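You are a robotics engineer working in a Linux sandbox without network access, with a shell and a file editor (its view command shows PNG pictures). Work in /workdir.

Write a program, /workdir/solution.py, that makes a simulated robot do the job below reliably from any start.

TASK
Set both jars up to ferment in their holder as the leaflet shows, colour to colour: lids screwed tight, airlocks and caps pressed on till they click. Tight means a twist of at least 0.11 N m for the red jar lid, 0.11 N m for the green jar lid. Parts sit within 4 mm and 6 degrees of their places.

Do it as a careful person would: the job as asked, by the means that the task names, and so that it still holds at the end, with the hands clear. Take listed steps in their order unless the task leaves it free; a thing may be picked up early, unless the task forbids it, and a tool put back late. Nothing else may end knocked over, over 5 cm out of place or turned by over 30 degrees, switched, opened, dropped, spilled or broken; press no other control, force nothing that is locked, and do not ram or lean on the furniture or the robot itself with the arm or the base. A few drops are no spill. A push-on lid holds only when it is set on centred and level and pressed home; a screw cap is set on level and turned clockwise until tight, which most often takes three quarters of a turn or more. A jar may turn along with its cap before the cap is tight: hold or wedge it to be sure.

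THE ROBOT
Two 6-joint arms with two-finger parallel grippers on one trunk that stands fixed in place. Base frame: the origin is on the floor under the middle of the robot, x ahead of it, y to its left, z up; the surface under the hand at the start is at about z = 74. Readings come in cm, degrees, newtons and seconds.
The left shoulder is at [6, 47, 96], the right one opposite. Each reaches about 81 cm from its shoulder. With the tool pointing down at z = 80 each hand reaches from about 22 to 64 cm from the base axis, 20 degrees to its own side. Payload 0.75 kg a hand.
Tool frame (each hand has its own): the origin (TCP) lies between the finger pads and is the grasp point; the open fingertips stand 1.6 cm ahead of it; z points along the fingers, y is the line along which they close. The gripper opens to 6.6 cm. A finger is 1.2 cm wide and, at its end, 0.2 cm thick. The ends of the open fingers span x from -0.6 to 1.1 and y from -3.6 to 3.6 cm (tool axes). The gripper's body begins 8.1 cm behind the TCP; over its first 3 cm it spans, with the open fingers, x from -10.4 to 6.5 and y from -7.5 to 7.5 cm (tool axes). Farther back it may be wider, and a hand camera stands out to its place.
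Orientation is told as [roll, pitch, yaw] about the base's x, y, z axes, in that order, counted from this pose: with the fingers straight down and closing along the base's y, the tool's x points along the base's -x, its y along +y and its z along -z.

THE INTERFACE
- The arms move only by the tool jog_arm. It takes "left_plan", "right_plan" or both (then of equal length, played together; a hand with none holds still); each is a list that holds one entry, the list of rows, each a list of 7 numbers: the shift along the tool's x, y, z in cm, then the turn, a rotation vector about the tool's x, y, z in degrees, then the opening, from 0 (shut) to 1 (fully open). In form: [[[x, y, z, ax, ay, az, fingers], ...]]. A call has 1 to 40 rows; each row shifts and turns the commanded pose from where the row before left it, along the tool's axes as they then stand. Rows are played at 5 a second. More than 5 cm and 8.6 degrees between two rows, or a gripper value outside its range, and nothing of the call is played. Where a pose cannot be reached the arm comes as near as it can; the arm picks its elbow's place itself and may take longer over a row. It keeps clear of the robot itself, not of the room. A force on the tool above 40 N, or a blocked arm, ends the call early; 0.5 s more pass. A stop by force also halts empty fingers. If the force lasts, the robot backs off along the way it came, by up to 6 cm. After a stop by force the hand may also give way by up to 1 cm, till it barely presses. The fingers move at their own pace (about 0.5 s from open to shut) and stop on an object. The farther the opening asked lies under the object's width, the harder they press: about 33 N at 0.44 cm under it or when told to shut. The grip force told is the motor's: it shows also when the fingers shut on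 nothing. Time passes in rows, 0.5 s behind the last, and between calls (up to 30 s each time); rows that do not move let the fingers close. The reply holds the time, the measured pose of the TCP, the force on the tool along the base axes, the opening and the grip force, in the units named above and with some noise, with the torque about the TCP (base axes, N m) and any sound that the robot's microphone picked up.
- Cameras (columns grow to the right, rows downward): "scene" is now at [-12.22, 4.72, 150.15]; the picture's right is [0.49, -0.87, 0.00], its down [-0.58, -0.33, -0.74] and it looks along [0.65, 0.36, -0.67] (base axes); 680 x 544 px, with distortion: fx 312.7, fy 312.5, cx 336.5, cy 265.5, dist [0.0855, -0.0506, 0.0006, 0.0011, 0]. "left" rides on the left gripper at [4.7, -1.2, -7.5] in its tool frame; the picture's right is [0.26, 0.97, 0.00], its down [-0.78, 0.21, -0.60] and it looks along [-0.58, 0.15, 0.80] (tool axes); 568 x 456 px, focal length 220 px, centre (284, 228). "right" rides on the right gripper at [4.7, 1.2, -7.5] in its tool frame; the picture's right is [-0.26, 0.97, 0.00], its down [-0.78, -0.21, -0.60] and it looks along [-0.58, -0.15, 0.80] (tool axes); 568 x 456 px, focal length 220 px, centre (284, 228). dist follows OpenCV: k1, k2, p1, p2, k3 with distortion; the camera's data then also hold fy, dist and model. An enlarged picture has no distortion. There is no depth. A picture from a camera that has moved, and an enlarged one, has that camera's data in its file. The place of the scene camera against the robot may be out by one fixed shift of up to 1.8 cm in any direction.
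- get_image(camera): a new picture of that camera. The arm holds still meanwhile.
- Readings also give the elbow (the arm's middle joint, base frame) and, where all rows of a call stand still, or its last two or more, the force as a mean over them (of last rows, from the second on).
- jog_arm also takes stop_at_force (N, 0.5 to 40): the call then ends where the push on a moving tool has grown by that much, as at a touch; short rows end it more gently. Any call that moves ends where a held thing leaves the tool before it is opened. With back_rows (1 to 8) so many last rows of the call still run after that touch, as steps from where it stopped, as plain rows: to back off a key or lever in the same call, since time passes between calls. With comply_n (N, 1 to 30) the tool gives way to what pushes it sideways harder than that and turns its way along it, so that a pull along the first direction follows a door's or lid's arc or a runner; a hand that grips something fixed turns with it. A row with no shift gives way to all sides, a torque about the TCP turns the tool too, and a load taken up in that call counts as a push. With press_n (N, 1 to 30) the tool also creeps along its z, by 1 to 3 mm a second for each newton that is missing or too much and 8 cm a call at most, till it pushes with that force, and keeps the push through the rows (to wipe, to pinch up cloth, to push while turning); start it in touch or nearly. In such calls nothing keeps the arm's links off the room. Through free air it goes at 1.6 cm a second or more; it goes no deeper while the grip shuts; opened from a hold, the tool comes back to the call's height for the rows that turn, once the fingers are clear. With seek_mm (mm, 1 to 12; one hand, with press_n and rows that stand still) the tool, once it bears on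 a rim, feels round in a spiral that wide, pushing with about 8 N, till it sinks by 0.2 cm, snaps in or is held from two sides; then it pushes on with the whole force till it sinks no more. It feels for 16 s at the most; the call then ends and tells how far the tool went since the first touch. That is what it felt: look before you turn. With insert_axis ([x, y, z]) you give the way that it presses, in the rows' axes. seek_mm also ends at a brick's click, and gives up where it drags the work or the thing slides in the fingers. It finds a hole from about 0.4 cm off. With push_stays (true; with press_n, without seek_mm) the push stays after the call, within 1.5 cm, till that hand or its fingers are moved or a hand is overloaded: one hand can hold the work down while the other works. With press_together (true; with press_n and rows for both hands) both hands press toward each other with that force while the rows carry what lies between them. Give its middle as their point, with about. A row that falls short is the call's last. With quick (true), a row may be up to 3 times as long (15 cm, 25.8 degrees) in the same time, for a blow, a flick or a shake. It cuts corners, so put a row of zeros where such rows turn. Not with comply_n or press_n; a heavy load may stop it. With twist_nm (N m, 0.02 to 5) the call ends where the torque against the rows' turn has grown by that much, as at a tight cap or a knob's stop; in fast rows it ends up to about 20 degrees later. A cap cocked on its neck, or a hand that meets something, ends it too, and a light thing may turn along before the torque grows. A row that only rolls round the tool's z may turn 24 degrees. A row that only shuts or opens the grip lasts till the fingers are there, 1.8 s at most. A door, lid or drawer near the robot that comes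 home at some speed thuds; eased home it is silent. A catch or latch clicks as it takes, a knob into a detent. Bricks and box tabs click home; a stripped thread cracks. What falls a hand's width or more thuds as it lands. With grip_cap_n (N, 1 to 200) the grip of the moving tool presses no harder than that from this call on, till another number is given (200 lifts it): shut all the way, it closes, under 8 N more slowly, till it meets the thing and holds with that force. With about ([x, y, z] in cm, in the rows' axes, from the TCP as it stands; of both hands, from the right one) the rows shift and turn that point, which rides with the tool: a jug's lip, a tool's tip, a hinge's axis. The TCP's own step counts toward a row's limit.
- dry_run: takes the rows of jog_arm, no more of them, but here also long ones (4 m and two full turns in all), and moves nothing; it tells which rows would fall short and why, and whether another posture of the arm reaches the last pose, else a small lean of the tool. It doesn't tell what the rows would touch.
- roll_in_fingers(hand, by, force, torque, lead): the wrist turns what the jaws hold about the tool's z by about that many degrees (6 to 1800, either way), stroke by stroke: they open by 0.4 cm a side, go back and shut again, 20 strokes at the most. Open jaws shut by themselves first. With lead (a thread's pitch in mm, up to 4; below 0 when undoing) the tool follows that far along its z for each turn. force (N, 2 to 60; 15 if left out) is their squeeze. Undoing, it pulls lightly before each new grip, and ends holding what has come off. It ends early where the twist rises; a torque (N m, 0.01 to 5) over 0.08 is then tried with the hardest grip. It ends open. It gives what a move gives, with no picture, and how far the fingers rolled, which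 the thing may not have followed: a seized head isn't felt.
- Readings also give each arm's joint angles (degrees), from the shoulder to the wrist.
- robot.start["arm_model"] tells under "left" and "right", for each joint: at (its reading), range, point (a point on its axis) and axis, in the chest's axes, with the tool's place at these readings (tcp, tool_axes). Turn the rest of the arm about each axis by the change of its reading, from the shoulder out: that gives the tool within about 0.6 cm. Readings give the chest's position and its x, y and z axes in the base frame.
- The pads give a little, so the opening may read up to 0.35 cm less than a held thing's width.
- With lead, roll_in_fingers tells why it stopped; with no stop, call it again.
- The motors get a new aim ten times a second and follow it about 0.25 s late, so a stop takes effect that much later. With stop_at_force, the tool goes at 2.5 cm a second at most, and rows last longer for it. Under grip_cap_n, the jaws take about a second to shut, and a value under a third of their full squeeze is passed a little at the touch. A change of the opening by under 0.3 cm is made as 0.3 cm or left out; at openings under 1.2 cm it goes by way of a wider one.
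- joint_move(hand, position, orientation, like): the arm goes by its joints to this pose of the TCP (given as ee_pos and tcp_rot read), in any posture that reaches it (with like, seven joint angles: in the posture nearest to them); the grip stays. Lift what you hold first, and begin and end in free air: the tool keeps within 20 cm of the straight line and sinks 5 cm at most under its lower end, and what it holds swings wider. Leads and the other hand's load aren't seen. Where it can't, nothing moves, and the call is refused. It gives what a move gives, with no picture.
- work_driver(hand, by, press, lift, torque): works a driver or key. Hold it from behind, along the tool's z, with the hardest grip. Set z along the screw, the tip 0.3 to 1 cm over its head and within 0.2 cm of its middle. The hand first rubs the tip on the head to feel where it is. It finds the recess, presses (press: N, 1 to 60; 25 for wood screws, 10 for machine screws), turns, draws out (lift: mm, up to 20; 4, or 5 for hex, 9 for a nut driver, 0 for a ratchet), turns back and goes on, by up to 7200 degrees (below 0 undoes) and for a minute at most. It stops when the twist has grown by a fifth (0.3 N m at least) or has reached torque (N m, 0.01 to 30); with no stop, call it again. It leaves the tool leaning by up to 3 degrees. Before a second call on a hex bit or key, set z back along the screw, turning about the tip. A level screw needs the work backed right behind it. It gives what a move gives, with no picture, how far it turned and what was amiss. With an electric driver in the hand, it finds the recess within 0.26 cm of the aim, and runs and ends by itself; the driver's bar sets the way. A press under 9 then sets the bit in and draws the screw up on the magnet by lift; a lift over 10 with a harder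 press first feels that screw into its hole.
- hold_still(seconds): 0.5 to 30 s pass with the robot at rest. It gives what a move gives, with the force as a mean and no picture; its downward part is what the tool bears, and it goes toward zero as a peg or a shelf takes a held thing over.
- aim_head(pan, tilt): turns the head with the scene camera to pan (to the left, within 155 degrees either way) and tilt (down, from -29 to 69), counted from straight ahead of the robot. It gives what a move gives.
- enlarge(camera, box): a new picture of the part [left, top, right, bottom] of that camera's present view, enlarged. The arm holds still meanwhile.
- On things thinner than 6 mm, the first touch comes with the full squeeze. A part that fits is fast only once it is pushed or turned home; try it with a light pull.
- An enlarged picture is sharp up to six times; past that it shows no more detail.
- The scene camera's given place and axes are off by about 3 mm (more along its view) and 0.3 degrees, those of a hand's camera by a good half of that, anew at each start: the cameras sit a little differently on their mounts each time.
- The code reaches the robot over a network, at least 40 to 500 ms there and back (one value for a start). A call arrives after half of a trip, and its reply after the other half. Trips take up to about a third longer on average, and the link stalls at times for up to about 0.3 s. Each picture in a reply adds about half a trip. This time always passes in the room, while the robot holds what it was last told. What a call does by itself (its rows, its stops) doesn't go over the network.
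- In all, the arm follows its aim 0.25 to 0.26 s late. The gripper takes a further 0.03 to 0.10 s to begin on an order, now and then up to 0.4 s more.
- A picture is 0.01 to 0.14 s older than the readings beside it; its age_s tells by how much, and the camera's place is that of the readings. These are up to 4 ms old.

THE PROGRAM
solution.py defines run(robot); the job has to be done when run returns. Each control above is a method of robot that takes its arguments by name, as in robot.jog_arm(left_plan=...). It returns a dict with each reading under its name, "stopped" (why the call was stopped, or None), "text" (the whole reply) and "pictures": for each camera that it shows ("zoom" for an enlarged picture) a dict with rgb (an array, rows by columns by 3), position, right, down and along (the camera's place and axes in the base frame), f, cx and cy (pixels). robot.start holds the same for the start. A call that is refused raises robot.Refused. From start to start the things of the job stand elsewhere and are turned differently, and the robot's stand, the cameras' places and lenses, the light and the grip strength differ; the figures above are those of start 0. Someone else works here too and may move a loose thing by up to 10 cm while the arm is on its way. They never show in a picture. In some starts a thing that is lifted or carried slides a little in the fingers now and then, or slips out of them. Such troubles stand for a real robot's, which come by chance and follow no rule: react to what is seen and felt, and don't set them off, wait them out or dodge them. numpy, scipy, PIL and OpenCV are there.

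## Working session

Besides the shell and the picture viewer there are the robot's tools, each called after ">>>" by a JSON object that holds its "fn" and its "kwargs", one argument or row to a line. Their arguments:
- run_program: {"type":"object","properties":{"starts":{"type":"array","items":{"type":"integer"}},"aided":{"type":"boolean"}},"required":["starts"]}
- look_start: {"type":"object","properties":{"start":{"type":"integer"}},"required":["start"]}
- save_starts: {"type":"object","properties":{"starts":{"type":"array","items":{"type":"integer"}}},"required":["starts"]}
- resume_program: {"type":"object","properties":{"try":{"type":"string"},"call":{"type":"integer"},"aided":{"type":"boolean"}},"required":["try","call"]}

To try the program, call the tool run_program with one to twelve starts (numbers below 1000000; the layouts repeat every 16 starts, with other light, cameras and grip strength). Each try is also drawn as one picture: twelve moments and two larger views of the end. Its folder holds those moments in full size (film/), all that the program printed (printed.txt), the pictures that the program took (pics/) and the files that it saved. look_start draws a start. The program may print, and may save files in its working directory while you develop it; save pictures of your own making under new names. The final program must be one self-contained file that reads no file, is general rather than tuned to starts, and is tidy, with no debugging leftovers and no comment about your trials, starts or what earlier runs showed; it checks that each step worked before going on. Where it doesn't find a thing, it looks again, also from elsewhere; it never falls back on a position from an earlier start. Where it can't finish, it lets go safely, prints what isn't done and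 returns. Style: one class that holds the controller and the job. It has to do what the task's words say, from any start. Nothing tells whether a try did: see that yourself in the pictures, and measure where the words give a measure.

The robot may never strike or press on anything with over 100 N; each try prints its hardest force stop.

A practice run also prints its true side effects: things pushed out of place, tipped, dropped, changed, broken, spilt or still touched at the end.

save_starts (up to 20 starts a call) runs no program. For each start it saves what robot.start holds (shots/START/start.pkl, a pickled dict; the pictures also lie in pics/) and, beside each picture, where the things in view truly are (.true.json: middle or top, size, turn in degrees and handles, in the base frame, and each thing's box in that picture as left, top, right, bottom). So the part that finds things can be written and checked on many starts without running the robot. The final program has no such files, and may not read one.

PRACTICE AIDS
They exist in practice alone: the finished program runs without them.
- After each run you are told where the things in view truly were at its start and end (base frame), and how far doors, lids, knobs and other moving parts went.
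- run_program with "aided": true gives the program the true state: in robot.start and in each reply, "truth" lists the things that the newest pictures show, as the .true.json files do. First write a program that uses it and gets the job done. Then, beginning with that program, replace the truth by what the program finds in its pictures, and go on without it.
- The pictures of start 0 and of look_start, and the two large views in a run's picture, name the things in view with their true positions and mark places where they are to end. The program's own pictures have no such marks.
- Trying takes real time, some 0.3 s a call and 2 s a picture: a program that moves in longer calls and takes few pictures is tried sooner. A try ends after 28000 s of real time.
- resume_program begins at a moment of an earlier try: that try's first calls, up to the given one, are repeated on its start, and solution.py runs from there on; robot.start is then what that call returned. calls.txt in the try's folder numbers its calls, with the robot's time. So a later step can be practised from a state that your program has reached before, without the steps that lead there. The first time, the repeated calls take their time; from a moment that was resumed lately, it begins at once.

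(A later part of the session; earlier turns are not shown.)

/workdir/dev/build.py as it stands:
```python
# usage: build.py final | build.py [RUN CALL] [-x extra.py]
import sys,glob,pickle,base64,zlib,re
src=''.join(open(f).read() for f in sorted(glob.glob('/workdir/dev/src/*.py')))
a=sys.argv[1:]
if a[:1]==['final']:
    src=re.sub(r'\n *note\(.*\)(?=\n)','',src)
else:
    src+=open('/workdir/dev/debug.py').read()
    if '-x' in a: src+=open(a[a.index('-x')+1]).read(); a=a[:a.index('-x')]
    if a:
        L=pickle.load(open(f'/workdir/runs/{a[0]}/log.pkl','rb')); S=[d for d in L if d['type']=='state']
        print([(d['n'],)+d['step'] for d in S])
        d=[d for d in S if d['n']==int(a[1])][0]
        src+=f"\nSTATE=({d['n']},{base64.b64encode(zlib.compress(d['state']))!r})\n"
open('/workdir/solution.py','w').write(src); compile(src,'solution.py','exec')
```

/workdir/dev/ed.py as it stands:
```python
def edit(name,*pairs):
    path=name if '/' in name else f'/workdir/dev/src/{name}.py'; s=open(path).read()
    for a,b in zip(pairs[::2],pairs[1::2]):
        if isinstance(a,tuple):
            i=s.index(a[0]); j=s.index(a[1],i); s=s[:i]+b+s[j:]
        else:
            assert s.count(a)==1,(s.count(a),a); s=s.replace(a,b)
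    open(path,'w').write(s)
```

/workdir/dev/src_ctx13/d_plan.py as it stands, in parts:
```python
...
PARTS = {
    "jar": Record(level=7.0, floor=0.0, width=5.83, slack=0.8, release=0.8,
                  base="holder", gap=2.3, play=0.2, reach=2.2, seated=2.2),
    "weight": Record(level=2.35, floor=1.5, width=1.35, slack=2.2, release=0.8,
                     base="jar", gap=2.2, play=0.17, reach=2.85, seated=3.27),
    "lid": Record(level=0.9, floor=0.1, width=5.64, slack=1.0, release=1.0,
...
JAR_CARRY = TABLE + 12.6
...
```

```bash
cd /workdir && cat dev/src/b_vision.py
```

```text
# ---------------------------------------------------------------- the things and their looks

# Round things stand on their origin, with z as their axis. profile: (radius, height) of the outside;
# rings: sharp circular edges; under: those that show only from below; paint: (radius, height, colour) samples,
# None being the thing's own colour; pitches: the angles from upright at which it rests, the usual one first.
SHAPES = {
    "jar": Record(profile=[(2.97, 0.27), (2.97, 9.0), (2.555, 10.15), (2.555, 11.47)],
                  rings=[(2.565, 11.47), (2.225, 11.47), (2.975, 0.27)], under=[],
                  paint=[(1.5, 7.4, None), (1.3, 6.4, None), (2.4, 11.47, "pale")], pitches=[0, 90]),
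    "weight": Record(profile=[(2.06, 0.14), (2.06, 1.08), (0.685, 1.08), (0.685, 2.0), (0.805, 2.2), (0.805, 2.67),
                              (0.61, 2.88)],
                     rings=[(2.065, 0.14), (2.065, 1.08), (0.685, 1.16), (0.807, 2.67), (0.61, 2.88)], under=[],
                     paint=[(1.7, 0.8, "pale"), (0.4, 2.2, "pale")], pitches=[0, 90, 127]),
    "lid": Record(profile=[(2.945, 0), (2.945, 1.6), (2.825, 1.74), (1.1, 1.76), (1.1, 2.89)],
                  rings=[(2.945, 0.035), (2.825, 1.74), (1.095, 1.79), (1.105, 2.88), (0.513, 2.89)],
                  under=[(2.58, 0.0), (0.513, 1.5)],
                  paint=[(2.5, 0.4, None), (2.4, 1.4, None), (0.7, 2.5, "dark")], pitches=[0, 90, 180]),
    "airlock": Record(profile=[(0.38, 0), (0.48, 0.2), (0.48, 1.5), (0.89, 1.5), (1.655, 2.225), (1.64, 2.555),
                               (1.64, 6.84)],
                      rings=[(0.38, 0.0), (0.89, 1.51), (1.655, 2.225), (1.637, 2.555), (1.637, 6.84), (1.36, 6.84)],
                      under=[], paint=[(0.2, 0.6, None), (1.2, 2.8, None), (1.2, 4.4, None), (1.2, 6.2, None)],
                      pitches=[90]),
    "float": Record(profile=[(0.985, 0), (0.985, 3.17)], rings=[(0.99, 0.085), (0.99, 2.79), (0.973, 3.17)],
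                    under=[(0.68, 0.0)], paint=[(0.4, 1.4, "pale"), (0.6, 3.1, "pale"), (0.3, 3.1, "pale")],
                    pitches=[0, 90, 180]),
    "cap": Record(profile=[(1.987, 0.12), (1.987, 1.29)], rings=[(1.99, 0.14), (1.984, 1.29)], under=[(1.7, 0.0)],
                  paint=[(1.6, 0.4, None), (1.4, 1.2, None)], pitches=[0, 90, 180]),
}
# Wooden blocks: half length, half width, height; holes: distance from the middle and radius.
BLOCKS = {"holder": Record(size=(10.5, 5.0, 3.0), pitch=5.5, bore=3.05),
          "rack": Record(size=(6.0, 2.5, 2.0), pitch=3.5, bore=0.55)}
# Rings that show through a jar's glass: the top of the filling and the lower end of the neck.
JAR_INSIDE = [(2.76, 8.14), (2.25, 9.91)]
# The colours of a jar on its side, clear of its label.
JAR_SIDE = [(1.8, 1.2, None), (1.8, 1.9, None), (1.8, 7.5, None), (1.6, 10.7, "pale")]
LEAFLET = Record(lean=27.0, height=26.5, depth=19.5)
COLOURS = ["red", "green", "beet", "bean", "pale", "dark", "wood"]
FILLING = {"red": "beet", "green": "bean"}
SLOPES = 8


def make_thing(kind, colour, p, R=np.eye(3)):
    return Record(kind=kind, colour=colour, p=np.array(p, float), R=R)


def moved(thing, shift, turn=np.eye(3), pivot=0.0):
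    return make_thing(thing.kind, thing.colour, turn @ (thing.p - pivot) + pivot + shift, turn @ thing.R)


def own_colour(kind, colour):
    return None if kind in ("weight", "float") else colour


def name_of(thing):
    return f"{thing.colour} {thing.kind}" if thing.colour else thing.kind


def height(thing):
    return BLOCKS[thing.kind].size[2] if thing.kind in BLOCKS else SHAPES[thing.kind].profile[-1][1]


def radius(thing):
    return max(r for r, _ in SHAPES[thing.kind].profile)


def point_on(thing, level):
    return thing.p + level * thing.R[:, 2]


def middle(thing):
    return point_on(thing, height(thing) / 2)


def pitch_of(thing):
    return np.degrees(np.arccos(np.clip(thing.R[2, 2], -1, 1)))


def is_lying(thing):
    return 20 < pitch_of(thing) < 160


def has_fallen(thing):
    return abs(pitch_of(thing) - SHAPES[thing.kind].pitches[0]) > 20


def circle(r, z, count, x=0.0):
    """Points and tangents."""
    angle = (np.arange(count) + 0.5) * 2 * np.pi / count
    c, s = np.cos(angle), np.sin(angle)
    return np.c_[x + r * c, r * s, np.full(count, z)], np.c_[-s, c, np.zeros(count)]


def segment(a, b, step):
    """Points and tangents."""
    a, b = np.array(a, float), np.array(b, float)
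    count = max(2, int(np.linalg.norm(b - a) / step))
    return a + np.outer((np.arange(count) + 0.5) / count, b - a), np.tile(b - a, (count, 1))


def outline(thing, eye):
    """Points and tangents of the edges of a thing that show from eye."""
    eye = thing.R.T @ (eye - thing.p)
    if thing.kind in BLOCKS:
        block = BLOCKS[thing.kind]
        corners = np.array([(-1, -1, 1), (1, -1, 1), (1, 1, 1), (-1, 1, 1)]) * block.size
        parts = [segment(corners[i - 1], corners[i], 0.4) for i in range(4)]
        parts += [circle(block.bore, block.size[2], int(12 + 16 * block.bore), side * block.pitch) for side in (-1, 1)]
        points, tangents = map(np.vstack, zip(*parts))
    else:
        shape = SHAPES[thing.kind]
        parts = [circle(r, z, int(np.clip(32 * r, 16, 64))) for r, z in shape.rings]
        for (r0, z0), (r1, z1) in zip(shape.profile, shape.profile[1:]):
            cosine = (r0 + (r1 - r0) * (eye[2] - z0) / (z1 - z0)) / span(eye) if z1 - z0 > 0.6 else 1.0
            for side in (-1, 1) if abs(cosine) < 0.97 else ():
                out = heading(bearing(eye) + side * np.degrees(np.arccos(cosine)))
                parts.append(segment(r0 * out + z0 * UP, r1 * out + z1 * UP, 0.2))
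        points, tangents = map(np.vstack, zip(*parts))
        rays = points[:, None] + unit(eye - points)[:, None] * np.geomspace(0.1, 8, 16)[:, None]
        radii, levels = np.array(shape.profile).T
        seen = (span(rays) > np.interp(rays[..., 2], levels, radii, left=0, right=0) - 0.02).all(1)
        inside = [circle(r, z, 48) for r, z in JAR_INSIDE if thing.kind == "jar"]
        inside += [circle(r, z, 48) for r, z in shape.under if eye[2] < -0.2 * span(eye)]
        points, tangents = map(np.vstack, zip((points[seen], tangents[seen]), *inside))
    return points @ thing.R.T + thing.p, tangents @ thing.R.T


def paint(thing):
    """Points of a thing and the colour (index) that a picture should show at each."""
    if thing.kind in BLOCKS:
        block = BLOCKS[thing.kind]
        x, y, z = np.array(block.size) - [0.6, 0.6, 0]
        patches = [(segment((-x, y, z), (x, y, z), 2)[0], "wood"), (segment((0, -y, z), (0, y, z), 1)[0], "wood")]
        for side, colour in ((-1, "red"), (1, "green")):
            if thing.kind == "holder":
                patches.append((segment((2.7 * side, -4, z), (8.3 * side, -4, z), 0.4)[0], colour))
            else:
                patches.append((circle(0.15, z, 6, side * block.pitch)[0], "dark"))
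    else:
        own = FILLING[thing.colour] if thing.kind == "jar" else thing.colour
        samples = JAR_SIDE if thing.kind == "jar" and is_lying(thing) else SHAPES[thing.kind].paint
        patches = [(circle(r, z, int(5 + 5 * r))[0], colour or own) for r, z, colour in samples]
    points = np.vstack([points for points, _ in patches]) @ thing.R.T + thing.p
    return points, np.concatenate([np.full(len(points), COLOURS.index(colour)) for points, colour in patches])


# ---------------------------------------------------------------- pictures

def project(camera, points):
    local = (np.atleast_2d(points) - camera.eye) @ camera.axes.T
    return camera.f * local[:, :2] / np.maximum(local[:, 2:], 0.1) + camera.centre


def back_project(camera, pixels, level):
    rays = np.c_[(np.atleast_2d(pixels) - camera.centre) / camera.f, np.ones(len(pixels))] @ camera.axes
    return camera.eye + rays * (level - camera.eye[2]) / np.minimum(rays[:, 2:], -1e-3)


def pixel_motion(camera, points, pivot):
    """How the points' pixels follow a shift and a turn about pivot (points x 2 x 6)."""
    local = (points - camera.eye) @ camera.axes.T
    depth = np.maximum(local[:, 2, None, None], 0.1)
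    shift = camera.f / depth * (camera.axes[:2] - local[:, :2, None] / depth * camera.axes[2])
    return np.concatenate([shift, np.radians(np.cross((points - pivot)[:, None], shift))], axis=2)


def camera_of(picture):
    return Record(eye=np.array(picture["position"], float), f=float(picture["f"]),
                  axes=np.array([picture["right"], picture["down"], picture["along"]], float),
                  centre=np.array([picture["cx"], picture["cy"]]) - 0.5, size=np.array(picture["rgb"].shape[1::-1]),
                  rgb=picture["rgb"])


def white_balance(rgb):
    """Gains that give the table's wood its usual colour and brightness."""
    hue, saturation, value = cv2.split(cv2.cvtColor(rgb.astype(np.float32), cv2.COLOR_RGB2HSV))
    wood = (hue > 14) & (hue < 45) & (saturation > 0.3) & (value > 50)
    if wood.mean() < 0.05:
        return np.ones(3, np.float32)
    return (np.array([153, 108, 72]) / np.median(rgb[wood], axis=0)).astype(np.float32)


def make_view(camera, rgb, gains):
    """A picture with its cues: one map for each slope of edge and for each colour."""
    view = Record(**{**vars(camera), "rgb": rgb}, blurred={})
    view.image = cv2.GaussianBlur(rgb * gains, (0, 0), 1.0)
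    view.light = cv2.GaussianBlur(view.image, (0, 0), 6) + 20
    view.hidden = ~cv2.erode(rgb.any(2).astype(np.uint8), np.ones((5, 5))).astype(bool)
    dx, dy = (opponent(cv2.Sobel(view.image, -1, *order) / 4 / view.light) for order in ((1, 0), (0, 1)))
    xx, yy, xy = (dx * dx).sum(2), (dy * dy).sum(2), (dx * dy).sum(2)
    slope, strength = np.arctan2(2 * xy, xx - yy), np.minimum(np.sqrt(xx + yy) / 0.12, 1)
    cues = [strength * np.clip(4 * np.cos(slope - np.float32(2 * np.pi * k / SLOPES)) - 2.6, 0, 1)
            for k in range(SLOPES)]
    hue, saturation, value = cv2.split(cv2.cvtColor(view.image, cv2.COLOR_RGB2HSV))
    hue, lit = (hue + 120) % 360 - 120, value > 15
    cues += [lit & (abs(hue) < 12) & (saturation > 0.45), lit & (abs(hue - 120) < 32) & (saturation > 0.25),
             lit & (abs(hue + 9) < 25) & (saturation > 0.15), lit & (abs(hue - 68) < 24) & (saturation > 0.15),
             (saturation < 0.27) & (value > 85), value < np.maximum(62, 0.5 * view.light.max(2)),
             (abs(hue - 30) < 15) & (saturation > 0.25)]
    view.cues = (np.dstack(cues) * 255).astype(np.uint8)
    return view


def opponent(rgb):
    return rgb @ np.array([[1 / 3, 1.5, 0], [1 / 3, -1.5, 1], [1 / 3, 0, -1]], np.float32)


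def colour_map(view, colour):
    return view.cues[..., SLOPES + COLOURS.index(colour)] > 0


def silhouette(view, thing, margin):
    points = outline(thing, view.eye)[0]
    return hull_mask(view, np.vstack([points, points - height(thing) * UP]) if thing.kind in BLOCKS else points, margin)


def hull_mask(view, points, margin):
    hull = cv2.convexHull(np.clip(project(view, points), -5000, 5000).astype(np.int32))
    mask = cv2.fillConvexPoly(np.zeros(view.hidden.shape, np.uint8), hull, 1)
    return cv2.polylines(mask, [hull], True, 1, 2 * margin + 1) > 0


def hide(view, mask):
    """Takes a region out of the evidence."""
    view.hidden = view.hidden | mask
    view.blurred = {}


def sample(view, blur, pixels, channels):
    """Cues (0 to 1) at the pixels; what is hidden or outside the picture counts as doubtful."""
    if blur not in view.blurred:
        cues = np.pad(np.where(view.hidden[..., None], 90, view.cues), ((1, 1), (1, 1), (0, 0)), constant_values=90)
        view.blurred[blur] = cv2.GaussianBlur(cues, (0, 0), blur)
    column, row = np.moveaxis(np.clip(pixels + 1.5, 0, view.size + 1).astype(int), -1, 0)
    return view.blurred[blur][row, column, channels] / 255


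def in_frame(camera, points, margin):
    pixels = project(camera, points)
    inside = ((pixels >= margin) & (pixels < camera.size - margin)).all(1)
    return inside & ((points - camera.eye) @ camera.axes[2] > 1)


def shows(view, points):
    seen = in_frame(view, points, 4)
    column, row = project(view, points[seen]).astype(int).T
    seen[seen] = ~view.hidden[row, column]
    return seen


def edge_model(view, things, pivot):
    """The things' visible edge points, with their pixels, normals and pixel motions."""
    points, tangents = map(np.vstack, zip(*[outline(thing, view.eye) for thing in things]))
    motion = pixel_motion(view, points, pivot)
    normals = unit(np.einsum("nij,nj->ni", motion[..., :3], tangents))[:, ::-1] * [1, -1]
    return points, project(view, points), normals, motion


def template(view, things, most):
    """Points of the things, the cue that each should meet, and its weight."""
    points, _, normals, _ = edge_model(view, things, things[0].p)
    spots, colours = map(np.concatenate, zip(*[paint(thing) for thing in things]))
    slopes = np.round(np.arctan2(normals[:, 1], normals[:, 0]) * SLOPES / np.pi).astype(int) % SLOPES
    edges = np.flatnonzero(in_frame(view, points, -20))
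    edges = edges[::len(edges) // most + 1]
    weights = np.r_[np.full(len(edges), 0.6 / max(len(edges), 1)), np.full(len(spots), 0.4 / len(spots))]
    return np.vstack([points[edges], spots]), np.r_[slopes[edges], SLOPES + colours], weights


def search(view, things, freedom, pivot, tries, random):
    """The shift and turn about pivot, within about twice its freedom, that lays the things best on the cues."""
    points, channels, weights = template(view, things, 250)
    pixels = project(view, points).astype(np.float32)
    motion = (pixel_motion(view, points, pivot) @ freedom).astype(np.float32)
    best, scatter = np.zeros(6), np.eye(6)
    for count in (tries, tries // 3, tries // 3, tries // 3, tries // 3):
        guesses = np.vstack([best, random.standard_normal((count, 6)) @ np.linalg.cholesky(scatter).T + best])
        flow = (guesses.astype(np.float32) @ motion.reshape(-1, 6).T).reshape(len(guesses), -1, 2)
        wander = np.median(flow.std(0))
        blur = 6 if wander > 20 else 3 if wander > 7 else 1.5
        scores = sample(view, blur, pixels + flow, channels) @ weights - 0.003 * (guesses ** 2).sum(1)
        elite = guesses[np.argsort(-scores)[:16]]
        best = elite[0]
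        scatter = (elite - best).T @ (elite - best) / len(elite) + np.eye(6) / 900
    return freedom @ best


def edge_offsets(view, pixels, normals, reach):
    """Distance along each normal to the likeliest edge nearby, and that edge's strength."""
    steps = np.arange(-2 * reach - 2, 2 * reach + 2.1, 0.5)

    def along(image, aside):
        at = (pixels + aside * normals[:, ::-1] * [1, -1])[:, None] + normals[:, None] * steps[:, None]
        return cv2.remap(image, at.astype(np.float32), None, cv2.INTER_LINEAR, borderMode=cv2.BORDER_REPLICATE)

    colour = sum(along(view.image, aside) for aside in (-1.5, 0, 1.5)) / 3
    strength = np.linalg.norm(opponent((colour[:, 4:] - colour[:, :-4]) / along(view.light, 0)[:, 2:-2]), axis=2)
    before, here, after = strength[:, :-2], strength[:, 1:-1], strength[:, 2:]
    steps = steps[3:-3]
    merit = ((here >= before) & (here > after)) * np.minimum(here, 0.3) * np.exp(-0.5 * (steps / reach) ** 2)
    pick = np.arange(len(pixels)), merit.argmax(1)
    peak = 0.25 * (before - after)[pick] / np.minimum((before - 2 * here + after)[pick], -1e-6)
    return steps[pick[1]] + np.clip(peak, -0.5, 0.5), np.where(merit[pick] > 0, here[pick], 0)


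def fit(view, things, spread, pivot, yaw=0.0, tries=(1200, 600, 600)):
    """Fits the things, as one body, to the picture: as they stand, and after a search with each number of tries.

    spread says how far they may shift along and turn about (at pivot) the base axes turned by yaw. The result
    holds the moved things, that shift and turn, and a quality from 0 to 1: how much of their edges and colours
    the picture confirms.
    """
    freedom, random = np.kron(np.eye(2), rotation(0, 0, yaw)) * np.maximum(spread, 1e-3), np.random.default_rng(0)
    stiffness = np.linalg.inv(freedom @ freedom.T)
    guesses = [np.zeros(6)] + [search(view, things, freedom, pivot, count, random) for count in tries]
    return max((settle(view, things, guess, stiffness, pivot) for guess in guesses), key=lambda result: result.merit)


def settle(view, things, guess, stiffness, pivot):
    """Draws the things from a guessed shift and turn on to the nearest edges."""
    shift, turn = guess[:3], rotation(*guess[3:])
    result = Record(things=things, shift=shift, turn=turn, quality=0.0, merit=-1.0, thing=things[0])
    for reach in (5, 4, 3, 2, 2, 1.5):
        guessed = [moved(t, shift, turn, pivot) for t in things]
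        points, pixels, normals, motion = edge_model(view, guessed, pivot + shift)
        seen = shows(view, points)
        if seen.sum() < 20:
            return result
        slope = np.einsum("ni,nij->nj", normals[seen], motion[seen])
        offset, strength = edge_offsets(view, pixels[seen], normals[seen], reach)
        step = np.zeros(6)
        for _ in range(6):
            weight = np.minimum(strength / 0.1, 1) / (1 + (3 * (offset - slope @ step) / reach) ** 2) / 4
            step = np.linalg.solve(slope.T * weight @ slope + stiffness,
                                   slope.T * weight @ offset - stiffness @ np.r_[shift, rotvec(turn)])
        shift, turn = shift + step[:3], rotation(*step[3:]) @ turn
    things = [moved(t, shift, turn, pivot) for t in things]
    spots, colours = map(np.concatenate, zip(*[paint(thing) for thing in things]))
    met = (abs(offset - slope @ step) < 1.3) & (strength > 0.03)
    painted = sample(view, 1.5, project(view, spots), SLOPES + colours)[shows(view, spots)]
    quality = 0.6 * met.sum() / (len(met) + 0.15 * (~seen).sum()) + 0.4 * painted.sum() / (len(painted) + 1)
    change = np.r_[shift, rotvec(turn)]
    return Record(things=things, shift=shift, turn=turn, quality=quality, thing=things[0],
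                  merit=quality - 0.004 * change @ stiffness @ change)
```

```bash
cd /workdir/dev && V=1 python3 t_route.py 050_start127 | tail -25; python3 t_carry.py 050_start127; grep -h "fit jar" ../runs/05[2-6]*/trace.txt | head -40
```

```text
    [54.84 13.4  80.32] [-35.  39.  75. -10.  38.  20.] 3.1
    [55.02 11.35 80.45] [-36.  41.  70.  -6.  40.  13.] 3.2
    [55.08  9.23 80.61] [-36.  43.  65.  -2.  42.   6.] 3.3
    [55.    7.06 80.8 ] [-37.  46.  60.   2.  44.  -1.] 3.5
    [55.    7.06 80.8 ] [-37.  46.  60.   2.  44.  -1.] 3.5
    [55.    7.06 80.8 ] [-37.  46.  60.   2.  44.  -1.] 3.5
    [55.    7.06 80.8 ] [-37.  46.  60.   2.  44.  -1.] 3.5
127 green tilt 40 | up 15.3 top 15.5 lean  0.5 room  1.6 heave 11.7 off  4 jar 10.7 t 4.8
  jars [array([55.1,  7. ])] leaflets [(array([66., 68., 74.]), np.float64(4.35182187400466)), (array([66., 16., 74.]), np.float64(21.197495930201576))]
    [72.3  42.29 89.25] [  3.  54.  32.  25.  62. -39.] 3.0
    [70.41 38.75 89.47] [  0.  48.  44.  27.  58. -42.] 1.6
    [67.8  35.53 89.48] [ -3.  41.  55.  29.  53. -46.] 3.5
    [64.54 32.73 89.25] [ -6.  35.  67.  31.  49. -50.] 6.1
    [62.73 29.9  89.28] [ -8.  33.  71.  32.  48. -51.] 7.6
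    [60.76 27.24 89.28] [-11.  31.  74.  33.  47. -53.] 9.3
    [58.62 24.76 89.25] [-14.  28.  78.  34.  46. -55.] 11.0
    [56.21 22.51 89.3 ] [-17.  26.  82.  35.  45. -57.] 9.9
    [53.67 20.49 89.3 ] [-19.  23.  86.  37.  44. -58.] 7.9
    [51.01 18.69 89.25] [-22.  21.  91.  38.  43. -60.] 6.8
    [49.35 16.65 89.25] [-25.  20.  91.  38.  43. -61.] 5.8
    [47.59 14.72 89.25] [-27.  20.  92.  38.  42. -61.] 5.4
    [45.75 12.89 89.25] [-30.  19.  93.  39.  42. -62.] 5.6
    [45.83 12.61 86.51] [-30.  22.  95.  43.  39. -67.] 4.7
    [45.83 12.61 83.73] [-30.  24.  97.  47.  36. -72.] 4.7
    [45.75 12.89 80.9 ] [-30.  27.  99.  51.  33. -77.] 3.5
050_start127 l68:7.3 l112:10.3 l252:18.9
   [109] fit jarx1 q0.27 shift [ 0.94 -0.03  0.09] turn [-0.  0.  0.]
   [128] fit jarx1 q0.88 shift [-0.04 -0.09 -0.13] turn [-0. -0. -0.]
   [128] fit jarx1 q0.81 shift [ 0.03 -0.16 -0.13] turn [-0.  0.  0.]
   [128] fit jarx1 q0.84 shift [-0.02 -0.09 -0.14] turn [ 0.  0. -0.]
   [128] fit jarx1 q0.37 shift [0.67 0.45 0.01] turn [-0.  -0.  -6.4]
   [128] fit jarx1 q0.30 shift [-0.69 -0.61  0.09] turn [ -0.   -0.  -10.5]
   [128] fit jarx1 q0.29 shift [0.31 1.53 0.04] turn [ 0.  -0.   7.8]
   [128] fit jarx1 q0.37 shift [ 0.81 -0.28  0.02] turn [ 0.  -0.  -1.4]
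   [128] fit jarx1 q0.32 shift [-0.62 -1.83  0.04] turn [  0.    0.  -19.4]
   [128] fit jarx1 q0.33 shift [1.03 0.86 0.05] turn [0.  0.  4.6]
   [128] fit jarx1 q0.34 shift [ 0.81 -0.51  0.1 ] turn [ -0.    0.  -11.9]
   [128] fit jarx1 q0.33 shift [ 0.65 -1.74  0.08] turn [-0.  0.  7.]
   [128] fit jarx1 q0.34 shift [-0.   -0.08 -0.01] turn [ 0.  -0.  -1.2]
   [128] fit jarx1 q0.30 shift [1.41 1.4  0.  ] turn [0.  0.  2.4]
   [128] fit jarx1 q0.34 shift [1.82 0.35 0.01] turn [-0.  -0.  19.8]
   [128] fit jarx1 q0.36 shift [1.29 1.17 0.01] turn [-0.  -0.  -6.4]
   [128] fit jarx1 q0.33 shift [ 1.1   1.25 -0.03] turn [-0.  -0.   1.7]
   [128] fit jarx1 q0.40 shift [ 0.75 -0.7   0.02] turn [-0.  -0.  11.6]
   [128] fit jarx1 q0.35 shift [ 1.79 -0.01  0.01] turn [-0.  -0.  -8.5]
   [128] fit jarx1 q0.32 shift [-0.29  0.45 -0.09] turn [0.  0.  3.8]
   [128] fit jarx1 q0.31 shift [ 0.11  0.   -0.07] turn [-0. -0.  1.]
   [128] fit jarx1 q0.28 shift [0.32 2.46 0.06] turn [ 0.   0.  -0.2]
   [128] fit jarx1 q0.38 shift [-0.87 -0.5   0.02] turn [-0.   0.   6.9]
   [128] fit jarx1 q0.29 shift [ 0.81 -1.28  0.02] turn [  0.    0.  -14.4]
   [128] fit jarx1 q0.29 shift [-0.9   1.27 -0.06] turn [-0.   0.  10.7]
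   [128] fit jarx1 q0.34 shift [-0.08 -0.74 -0.12] turn [ 0.  -0.   6.5]
   [128] fit jarx1 q0.18 shift [-1.23 -1.13  0.03] turn [  0.  -0. -12.]
   [128] fit jarx1 q0.39 shift [-1.05 -0.73 -0.06] turn [-0.   0.   5.9]
   [128] fit jarx1 q0.38 shift [ 1.06 -0.8   0.03] turn [-0.   0.   2.3]
   [128] fit jarx1 q0.19 shift [ 0.04  0.03 -0.03] turn [-0.   0.  -0.8]
   [128] fit jarx1 q0.49 shift [-0.62 -1.18 -0.01] turn [-0.   0.   3.4]
   [128] fit jarx1 q0.35 shift [ 1.49 -0.85  0.02] turn [0.  0.  1.1]
   [128] fit jarx1 q0.34 shift [1.41 1.3  0.07] turn [-0.  -0.  12.5]
   [128] fit jarx1 q0.39 shift [ 0.53 -0.73  0.05] turn [-0.   0.  -8.7]
   [128] fit jarx1 q0.32 shift [ 2.29 -0.7  -0.04] turn [0.  0.  1.4]
   [128] fit jarx1 q0.38 shift [ 1.16 -0.45  0.06] turn [-0.  -0.  10.5]
   [128] fit jarx1 q0.38 shift [ 2.27 -0.38  0.  ] turn [ 0.   0.  -7.8]
   [128] fit jarx1 q0.33 shift [ 0.05 -0.04  0.03] turn [-0.  -0.  -0.6]
   [128] fit jarx1 q0.38 shift [ 0.61 -0.65  0.04] turn [  0.    0.  -14.1]
   [128] fit jarx1 q0.35 shift [-0.53  2.53 -0.04] turn [0.  0.  6.9]
```

```bash
cd /workdir/dev && for r in 052_start131 053_start131 054_start131 055_start113 056_start113; do echo == $r; awk '/ pick/{p=1} p' ../runs/$r/trace.txt | grep -v creep | grep -v sink | cut -c1-150 | head -22; done; grep -n "def fit_held" -A14 src/*.py
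```

```text
== 052_start131
[105] t206 cpu1 pick jar 
   [109] fit jarx1 q0.27 shift [ 0.94 -0.03  0.09] turn [-0.  0.  0.]
[110] t218 cpu2 free_hands
[110] t218 cpu2 survey
   [119] jar green q0.84 [61.91 42.6  79.73] 0 0
   [119] loose ['red lid', 'green lid', 'red airlock', 'green airlock', 'weight', 'weight', 'red cap', 'green cap', 'float', 'float', 'green jar']
[119] t226 cpu6 install jar green
[119] t226 cpu6 inspect jar
   [128] fit jarx1 q0.88 shift [-0.04 -0.09 -0.13] turn [-0. -0. -0.]
   [128] fit jarx1 q0.81 shift [ 0.03 -0.16 -0.13] turn [-0.  0.  0.]
   [128] fit jarx1 q0.84 shift [-0.02 -0.09 -0.14] turn [ 0.  0. -0.]
   [128] fit jarx1 q0.37 shift [0.67 0.45 0.01] turn [-0.  -0.  -6.4]
   [128] fit jarx1 q0.30 shift [-0.69 -0.61  0.09] turn [ -0.   -0.  -10.5]
   [128] fit jarx1 q0.29 shift [0.31 1.53 0.04] turn [ 0.  -0.   7.8]
   [128] fit jarx1 q0.37 shift [ 0.81 -0.28  0.02] turn [ 0.  -0.  -1.4]
   [128] fit jarx1 q0.32 shift [-0.62 -1.83  0.04] turn [  0.    0.  -19.4]
   [128] fit jarx1 q0.33 shift [1.03 0.86 0.05] turn [0.  0.  4.6]
   [128] fit jarx1 q0.34 shift [ 0.81 -0.51  0.1 ] turn [ -0.    0.  -11.9]
   [128] fit jarx1 q0.33 shift [ 0.65 -1.74  0.08] turn [-0.  0.  7.]
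   [128] fit jarx1 q0.34 shift [-0.   -0.08 -0.01] turn [ 0.  -0.  -1.2]
   [128] fit jarx1 q0.30 shift [1.41 1.4  0.  ] turn [0.  0.  2.4]
   [128] fit jarx1 q0.34 shift [1.82 0.35 0.01] turn [-0.  -0.  19.8]
== 053_start131
[105] t206 cpu1 pick jar 
   [109] fit jarx1 q0.27 shift [ 0.07 -0.02  0.04] turn [ 0. -0. -0.]
[110] t218 cpu2 free_hands
[110] t218 cpu2 survey
   [119] jar green q0.83 [62.04 42.51 79.73] 0 0
   [119] loose ['red lid', 'green lid', 'red airlock', 'green airlock', 'weight', 'weight', 'red cap', 'green cap', 'float', 'float', 'green jar']
[119] t226 cpu6 install jar green
[119] t226 cpu6 inspect jar
   [128] fit jarx1 q0.88 shift [-0.02 -0.09 -0.13] turn [-0. -0. -0.]
   [128] fit jarx1 q0.83 shift [ 0.04 -0.12 -0.11] turn [-0.  0.  0.]
   [128] fit jarx1 q0.84 shift [ 0.   -0.09 -0.15] turn [ 0.  0. -0.]
   [128] fit jarx1 q0.36 shift [0.66 0.35 0.05] turn [ 0.   0.  -1.5]
   [128] fit jarx1 q0.35 shift [-0.57 -1.33 -0.01] turn [ 0.   0.  -3.9]
   [128] fit jarx1 q0.30 shift [0.42 1.62 0.04] turn [-0.   0.   6.3]
   [128] fit jarx1 q0.36 shift [-0.36 -0.52  0.01] turn [-0.   0.  -2.4]
   [128] fit jarx1 q0.27 shift [-0.53 -1.91  0.02] turn [  0.   -0.  -16.8]
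   [128] fit jarx1 q0.31 shift [1.06 0.84 0.09] turn [ 0.  -0.   4.1]
   [128] fit jarx1 q0.38 shift [ 0.81 -0.54  0.08] turn [ -0.    0.  -13.9]
   [128] fit jarx1 q0.32 shift [ 0.83 -1.78  0.03] turn [-0.   0.   6.4]
   [128] fit jarx1 q0.33 shift [-0.03 -0.08  0.02] turn [ 0.  -0.  -0.8]
   [128] fit jarx1 q0.28 shift [ 1.52  1.4  -0.  ] turn [-0.  -0.   2.7]
   [128] fit jarx1 q0.33 shift [1.92 0.31 0.1 ] turn [-0.  -0.  22.6]
== 054_start131
[105] t206 cpu1 pick jar 
   [109] fit jarx1 q0.27 shift [0.07 0.01 0.07] turn [0. 0. 0.]
[110] t218 cpu2 free_hands
[110] t218 cpu2 survey
   [119] jar green q0.83 [62.04 42.51 79.73] 0 0
   [119] loose ['red lid', 'green lid', 'red airlock', 'green airlock', 'weight', 'weight', 'red cap', 'green cap', 'float', 'float', 'green jar']
[119] t226 cpu5 install jar green
[119] t226 cpu5 inspect jar
   [128] fit jarx1 q0.88 shift [-0.02 -0.1  -0.12] turn [-0. -0. -0.]
   [128] fit jarx1 q0.81 shift [ 0.04 -0.14 -0.13] turn [-0.  0.  0.]
   [128] fit jarx1 q0.84 shift [-0.01 -0.09 -0.14] turn [-0.  0. -0.]
   [128] fit jarx1 q0.36 shift [0.63 0.34 0.04] turn [ 0.   0.  -2.1]
   [128] fit jarx1 q0.33 shift [-0.59 -1.28  0.01] turn [ 0.   0.  -3.4]
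   [128] fit jarx1 q0.29 shift [0.58 1.53 0.06] turn [ 0.  -0.  12.2]
   [128] fit jarx1 q0.39 shift [ 0.83 -0.38 -0.01] turn [-0.   0.   2.5]
   [128] fit jarx1 q0.30 shift [-0.6  -1.94  0.06] turn [  0.  -0. -17.]
   [128] fit jarx1 q0.35 shift [1.05 0.86 0.08] turn [ 0.  -0.   4.5]
   [128] fit jarx1 q0.34 shift [ 0.85 -0.53  0.06] turn [ -0.    0.  -11.4]
   [128] fit jarx1 q0.32 shift [ 0.77 -1.78  0.03] turn [-0.   0.   6.6]
   [128] fit jarx1 q0.35 shift [ 0.02 -0.07 -0.02] turn [ 0.  -0.  -1.1]
   [128] fit jarx1 q0.28 shift [ 1.49  1.41 -0.05] turn [-0.  -0.   0.1]
   [128] fit jarx1 q0.34 shift [1.41 0.51 0.01] turn [-0.  -0.  24.9]
== 055_start113
[62] t137 cpu1 pick jar 
   [66] fit jarx1 q0.72 shift [-0.02 -0.25 -0.05] turn [-0. -0.  0.]
   [68] grasp error [ 0.06  0.07 -0.03] force [1.6, -0.7, 2.3]
   [69] width 5.8
   [72] fit jarx1 q0.65 shift [ 0.07 -0.12 -0.  ] turn [ 0.5 -0.5  0. ]
   [72] fit jarx1 q0.64 shift [ 0.07 -0.13 -0.  ] turn [ 0.6 -0.5  0. ]
   [72] fit jarx1 q0.64 shift [ 0.06 -0.14  0.99] turn [ 0.7 -0.5  0. ]
   [72] fit jarx1 q0.52 shift [-0.04 -0.34  0.32] turn [ 2.5 -1.6  0. ]
   [72] fit jarx1 q0.55 shift [-0.25 -0.58  1.29] turn [ 2.4 -2.2 -0. ]
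   [73] ['stopped in row 6 (left hand): the held thing left the tool; the commanded pose is now the measured one']
[75] t164 cpu3 free_hands
[77] t166 cpu3 survey
   [86] jar green q0.86 [43.8  34.59 79.74] 0 0
   [86] loose ['red jar', 'red lid', 'green lid', 'red airlock', 'green airlock', 'weight', 'weight', 'red cap', 'green cap', 'float', 'float', 'green
== 056_start113
[62] t137 cpu1 pick jar 
   [66] fit jarx1 q0.75 shift [-0.04 -0.26 -0.04] turn [ 0. -0.  0.]
   [68] grasp error [ 0.11  0.12 -0.04] force [1.6, -0.3, 2.4]
   [69] width 5.77
   [72] fit jarx1 q0.59 shift [0.12 0.01 0.08] turn [ 0.1 -0.3 -0. ]
   [72] fit jarx1 q0.58 shift [0.12 0.01 0.08] turn [ 0.1 -0.3 -0. ]
   [72] fit jarx1 q0.53 shift [ 0.07 -0.03 -0.08] turn [-4.3 -1.9  0. ]
   [72] fit jarx1 q0.54 shift [ 0.06 -0.1   0.13] turn [ 0.9 -0.9  0. ]
   [72] fit jarx1 q0.52 shift [ 0.06 -0.18 -0.19] turn [ 2.5 -1.1  0. ]
[74] t169 cpu3 line_up
   [78] fit jarx1 q0.61 shift [0.02 0.12 0.07] turn [ 0.2  0.1 -0. ]
   [78] fit jarx1 q0.61 shift [0.02 0.12 0.07] turn [ 0.3  0.1 -0. ]
   [78] fit jarx1 q0.61 shift [0.02 0.11 1.07] turn [ 0.3  0.1 -0. ]
   [78] fit jarx1 q0.48 shift [0.05 0.06 0.32] turn [-0.8 -1.9  0. ]
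   [78] fit jarx1 q0.48 shift [ 0.39 -0.08 -0.19] turn [ 1.8  4.9 -0. ]
   [78] fit holderx1 q0.61 shift [0.04 0.02 0.03] turn [-0.   0.  -0.1]
   [78] miss [ 0.08  0.12 -2.39] radial -0.01 across 0.14 lean 0.1 steer -0.11 in -0.30 0.09
   [87] fit jarx1 q0.62 shift [-0. -0. -0.] turn [ 0.  -0.1 -0. ]
   [87] fit jarx1 q0.61 shift [-0. -0. -0.] turn [ 0.  -0.1 -0. ]
   [87] fit jarx1 q0.62 shift [-0. -0.  1.] turn [ 0.  -0.1 -0. ]
   [87] fit jarx1 q0.53 shift [ 0.13 -0.14  0.28] turn [1.2 1.1 0. ]
   [87] fit jarx1 q0.47 shift [ 0.19 -0.15 -0.28] turn [1.9 3.2 0. ]
src/e_calib.py:57:def fit_held(view, held, p, R):
src/e_calib.py-58-    """Finds the part that a tool at this pose holds; it may have slid down and tipped between the fingers."""
src/e_calib.py-59-    pivot, yaw = p + R[:, 2], bearing(R[:, 1]) - 90
src/e_calib.py-60-    firm = fit(view, [held], np.array([0.15, 0.12, 0.15, 1, 1, 0]), pivot, yaw)
src/e_calib.py-61-    slides = [fit(view, [moved(held, -drop * UP)], np.array([0.6, 0.15, 0.6, 2, 7, 0]), pivot, yaw, [3000] * 2)
src/e_calib.py-62-              for drop in np.arange(0.3 * np.ptp(surroundings(held, 0)[:, 2]))]
src/e_calib.py-63-    slid = max(slides, key=lambda result: result.merit)
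src/e_calib.py-64-    if slid.merit > firm.merit + 0.06:
src/e_calib.py-65-        note("slid", slid.thing.p - held.p)
src/e_calib.py-66-        return slid
src/e_calib.py-67-    return firm
src/e_calib.py-68-
src/e_calib.py-69-
src/e_calib.py-70-def frame_round(camera, points):
src/e_calib.py-71-    """The box of the picture, in its own proportions, that holds the points."""
```

```bash
cd /workdir/dev && python3 - <<'E'
from ed import edit
edit('f_job','if result.quality < 0.6 or slide < 0.4:','if result.quality < 0.55 or slide < 0.4:')
E
cd .. && python3 dev/build.py
```

```text
(no output)
```

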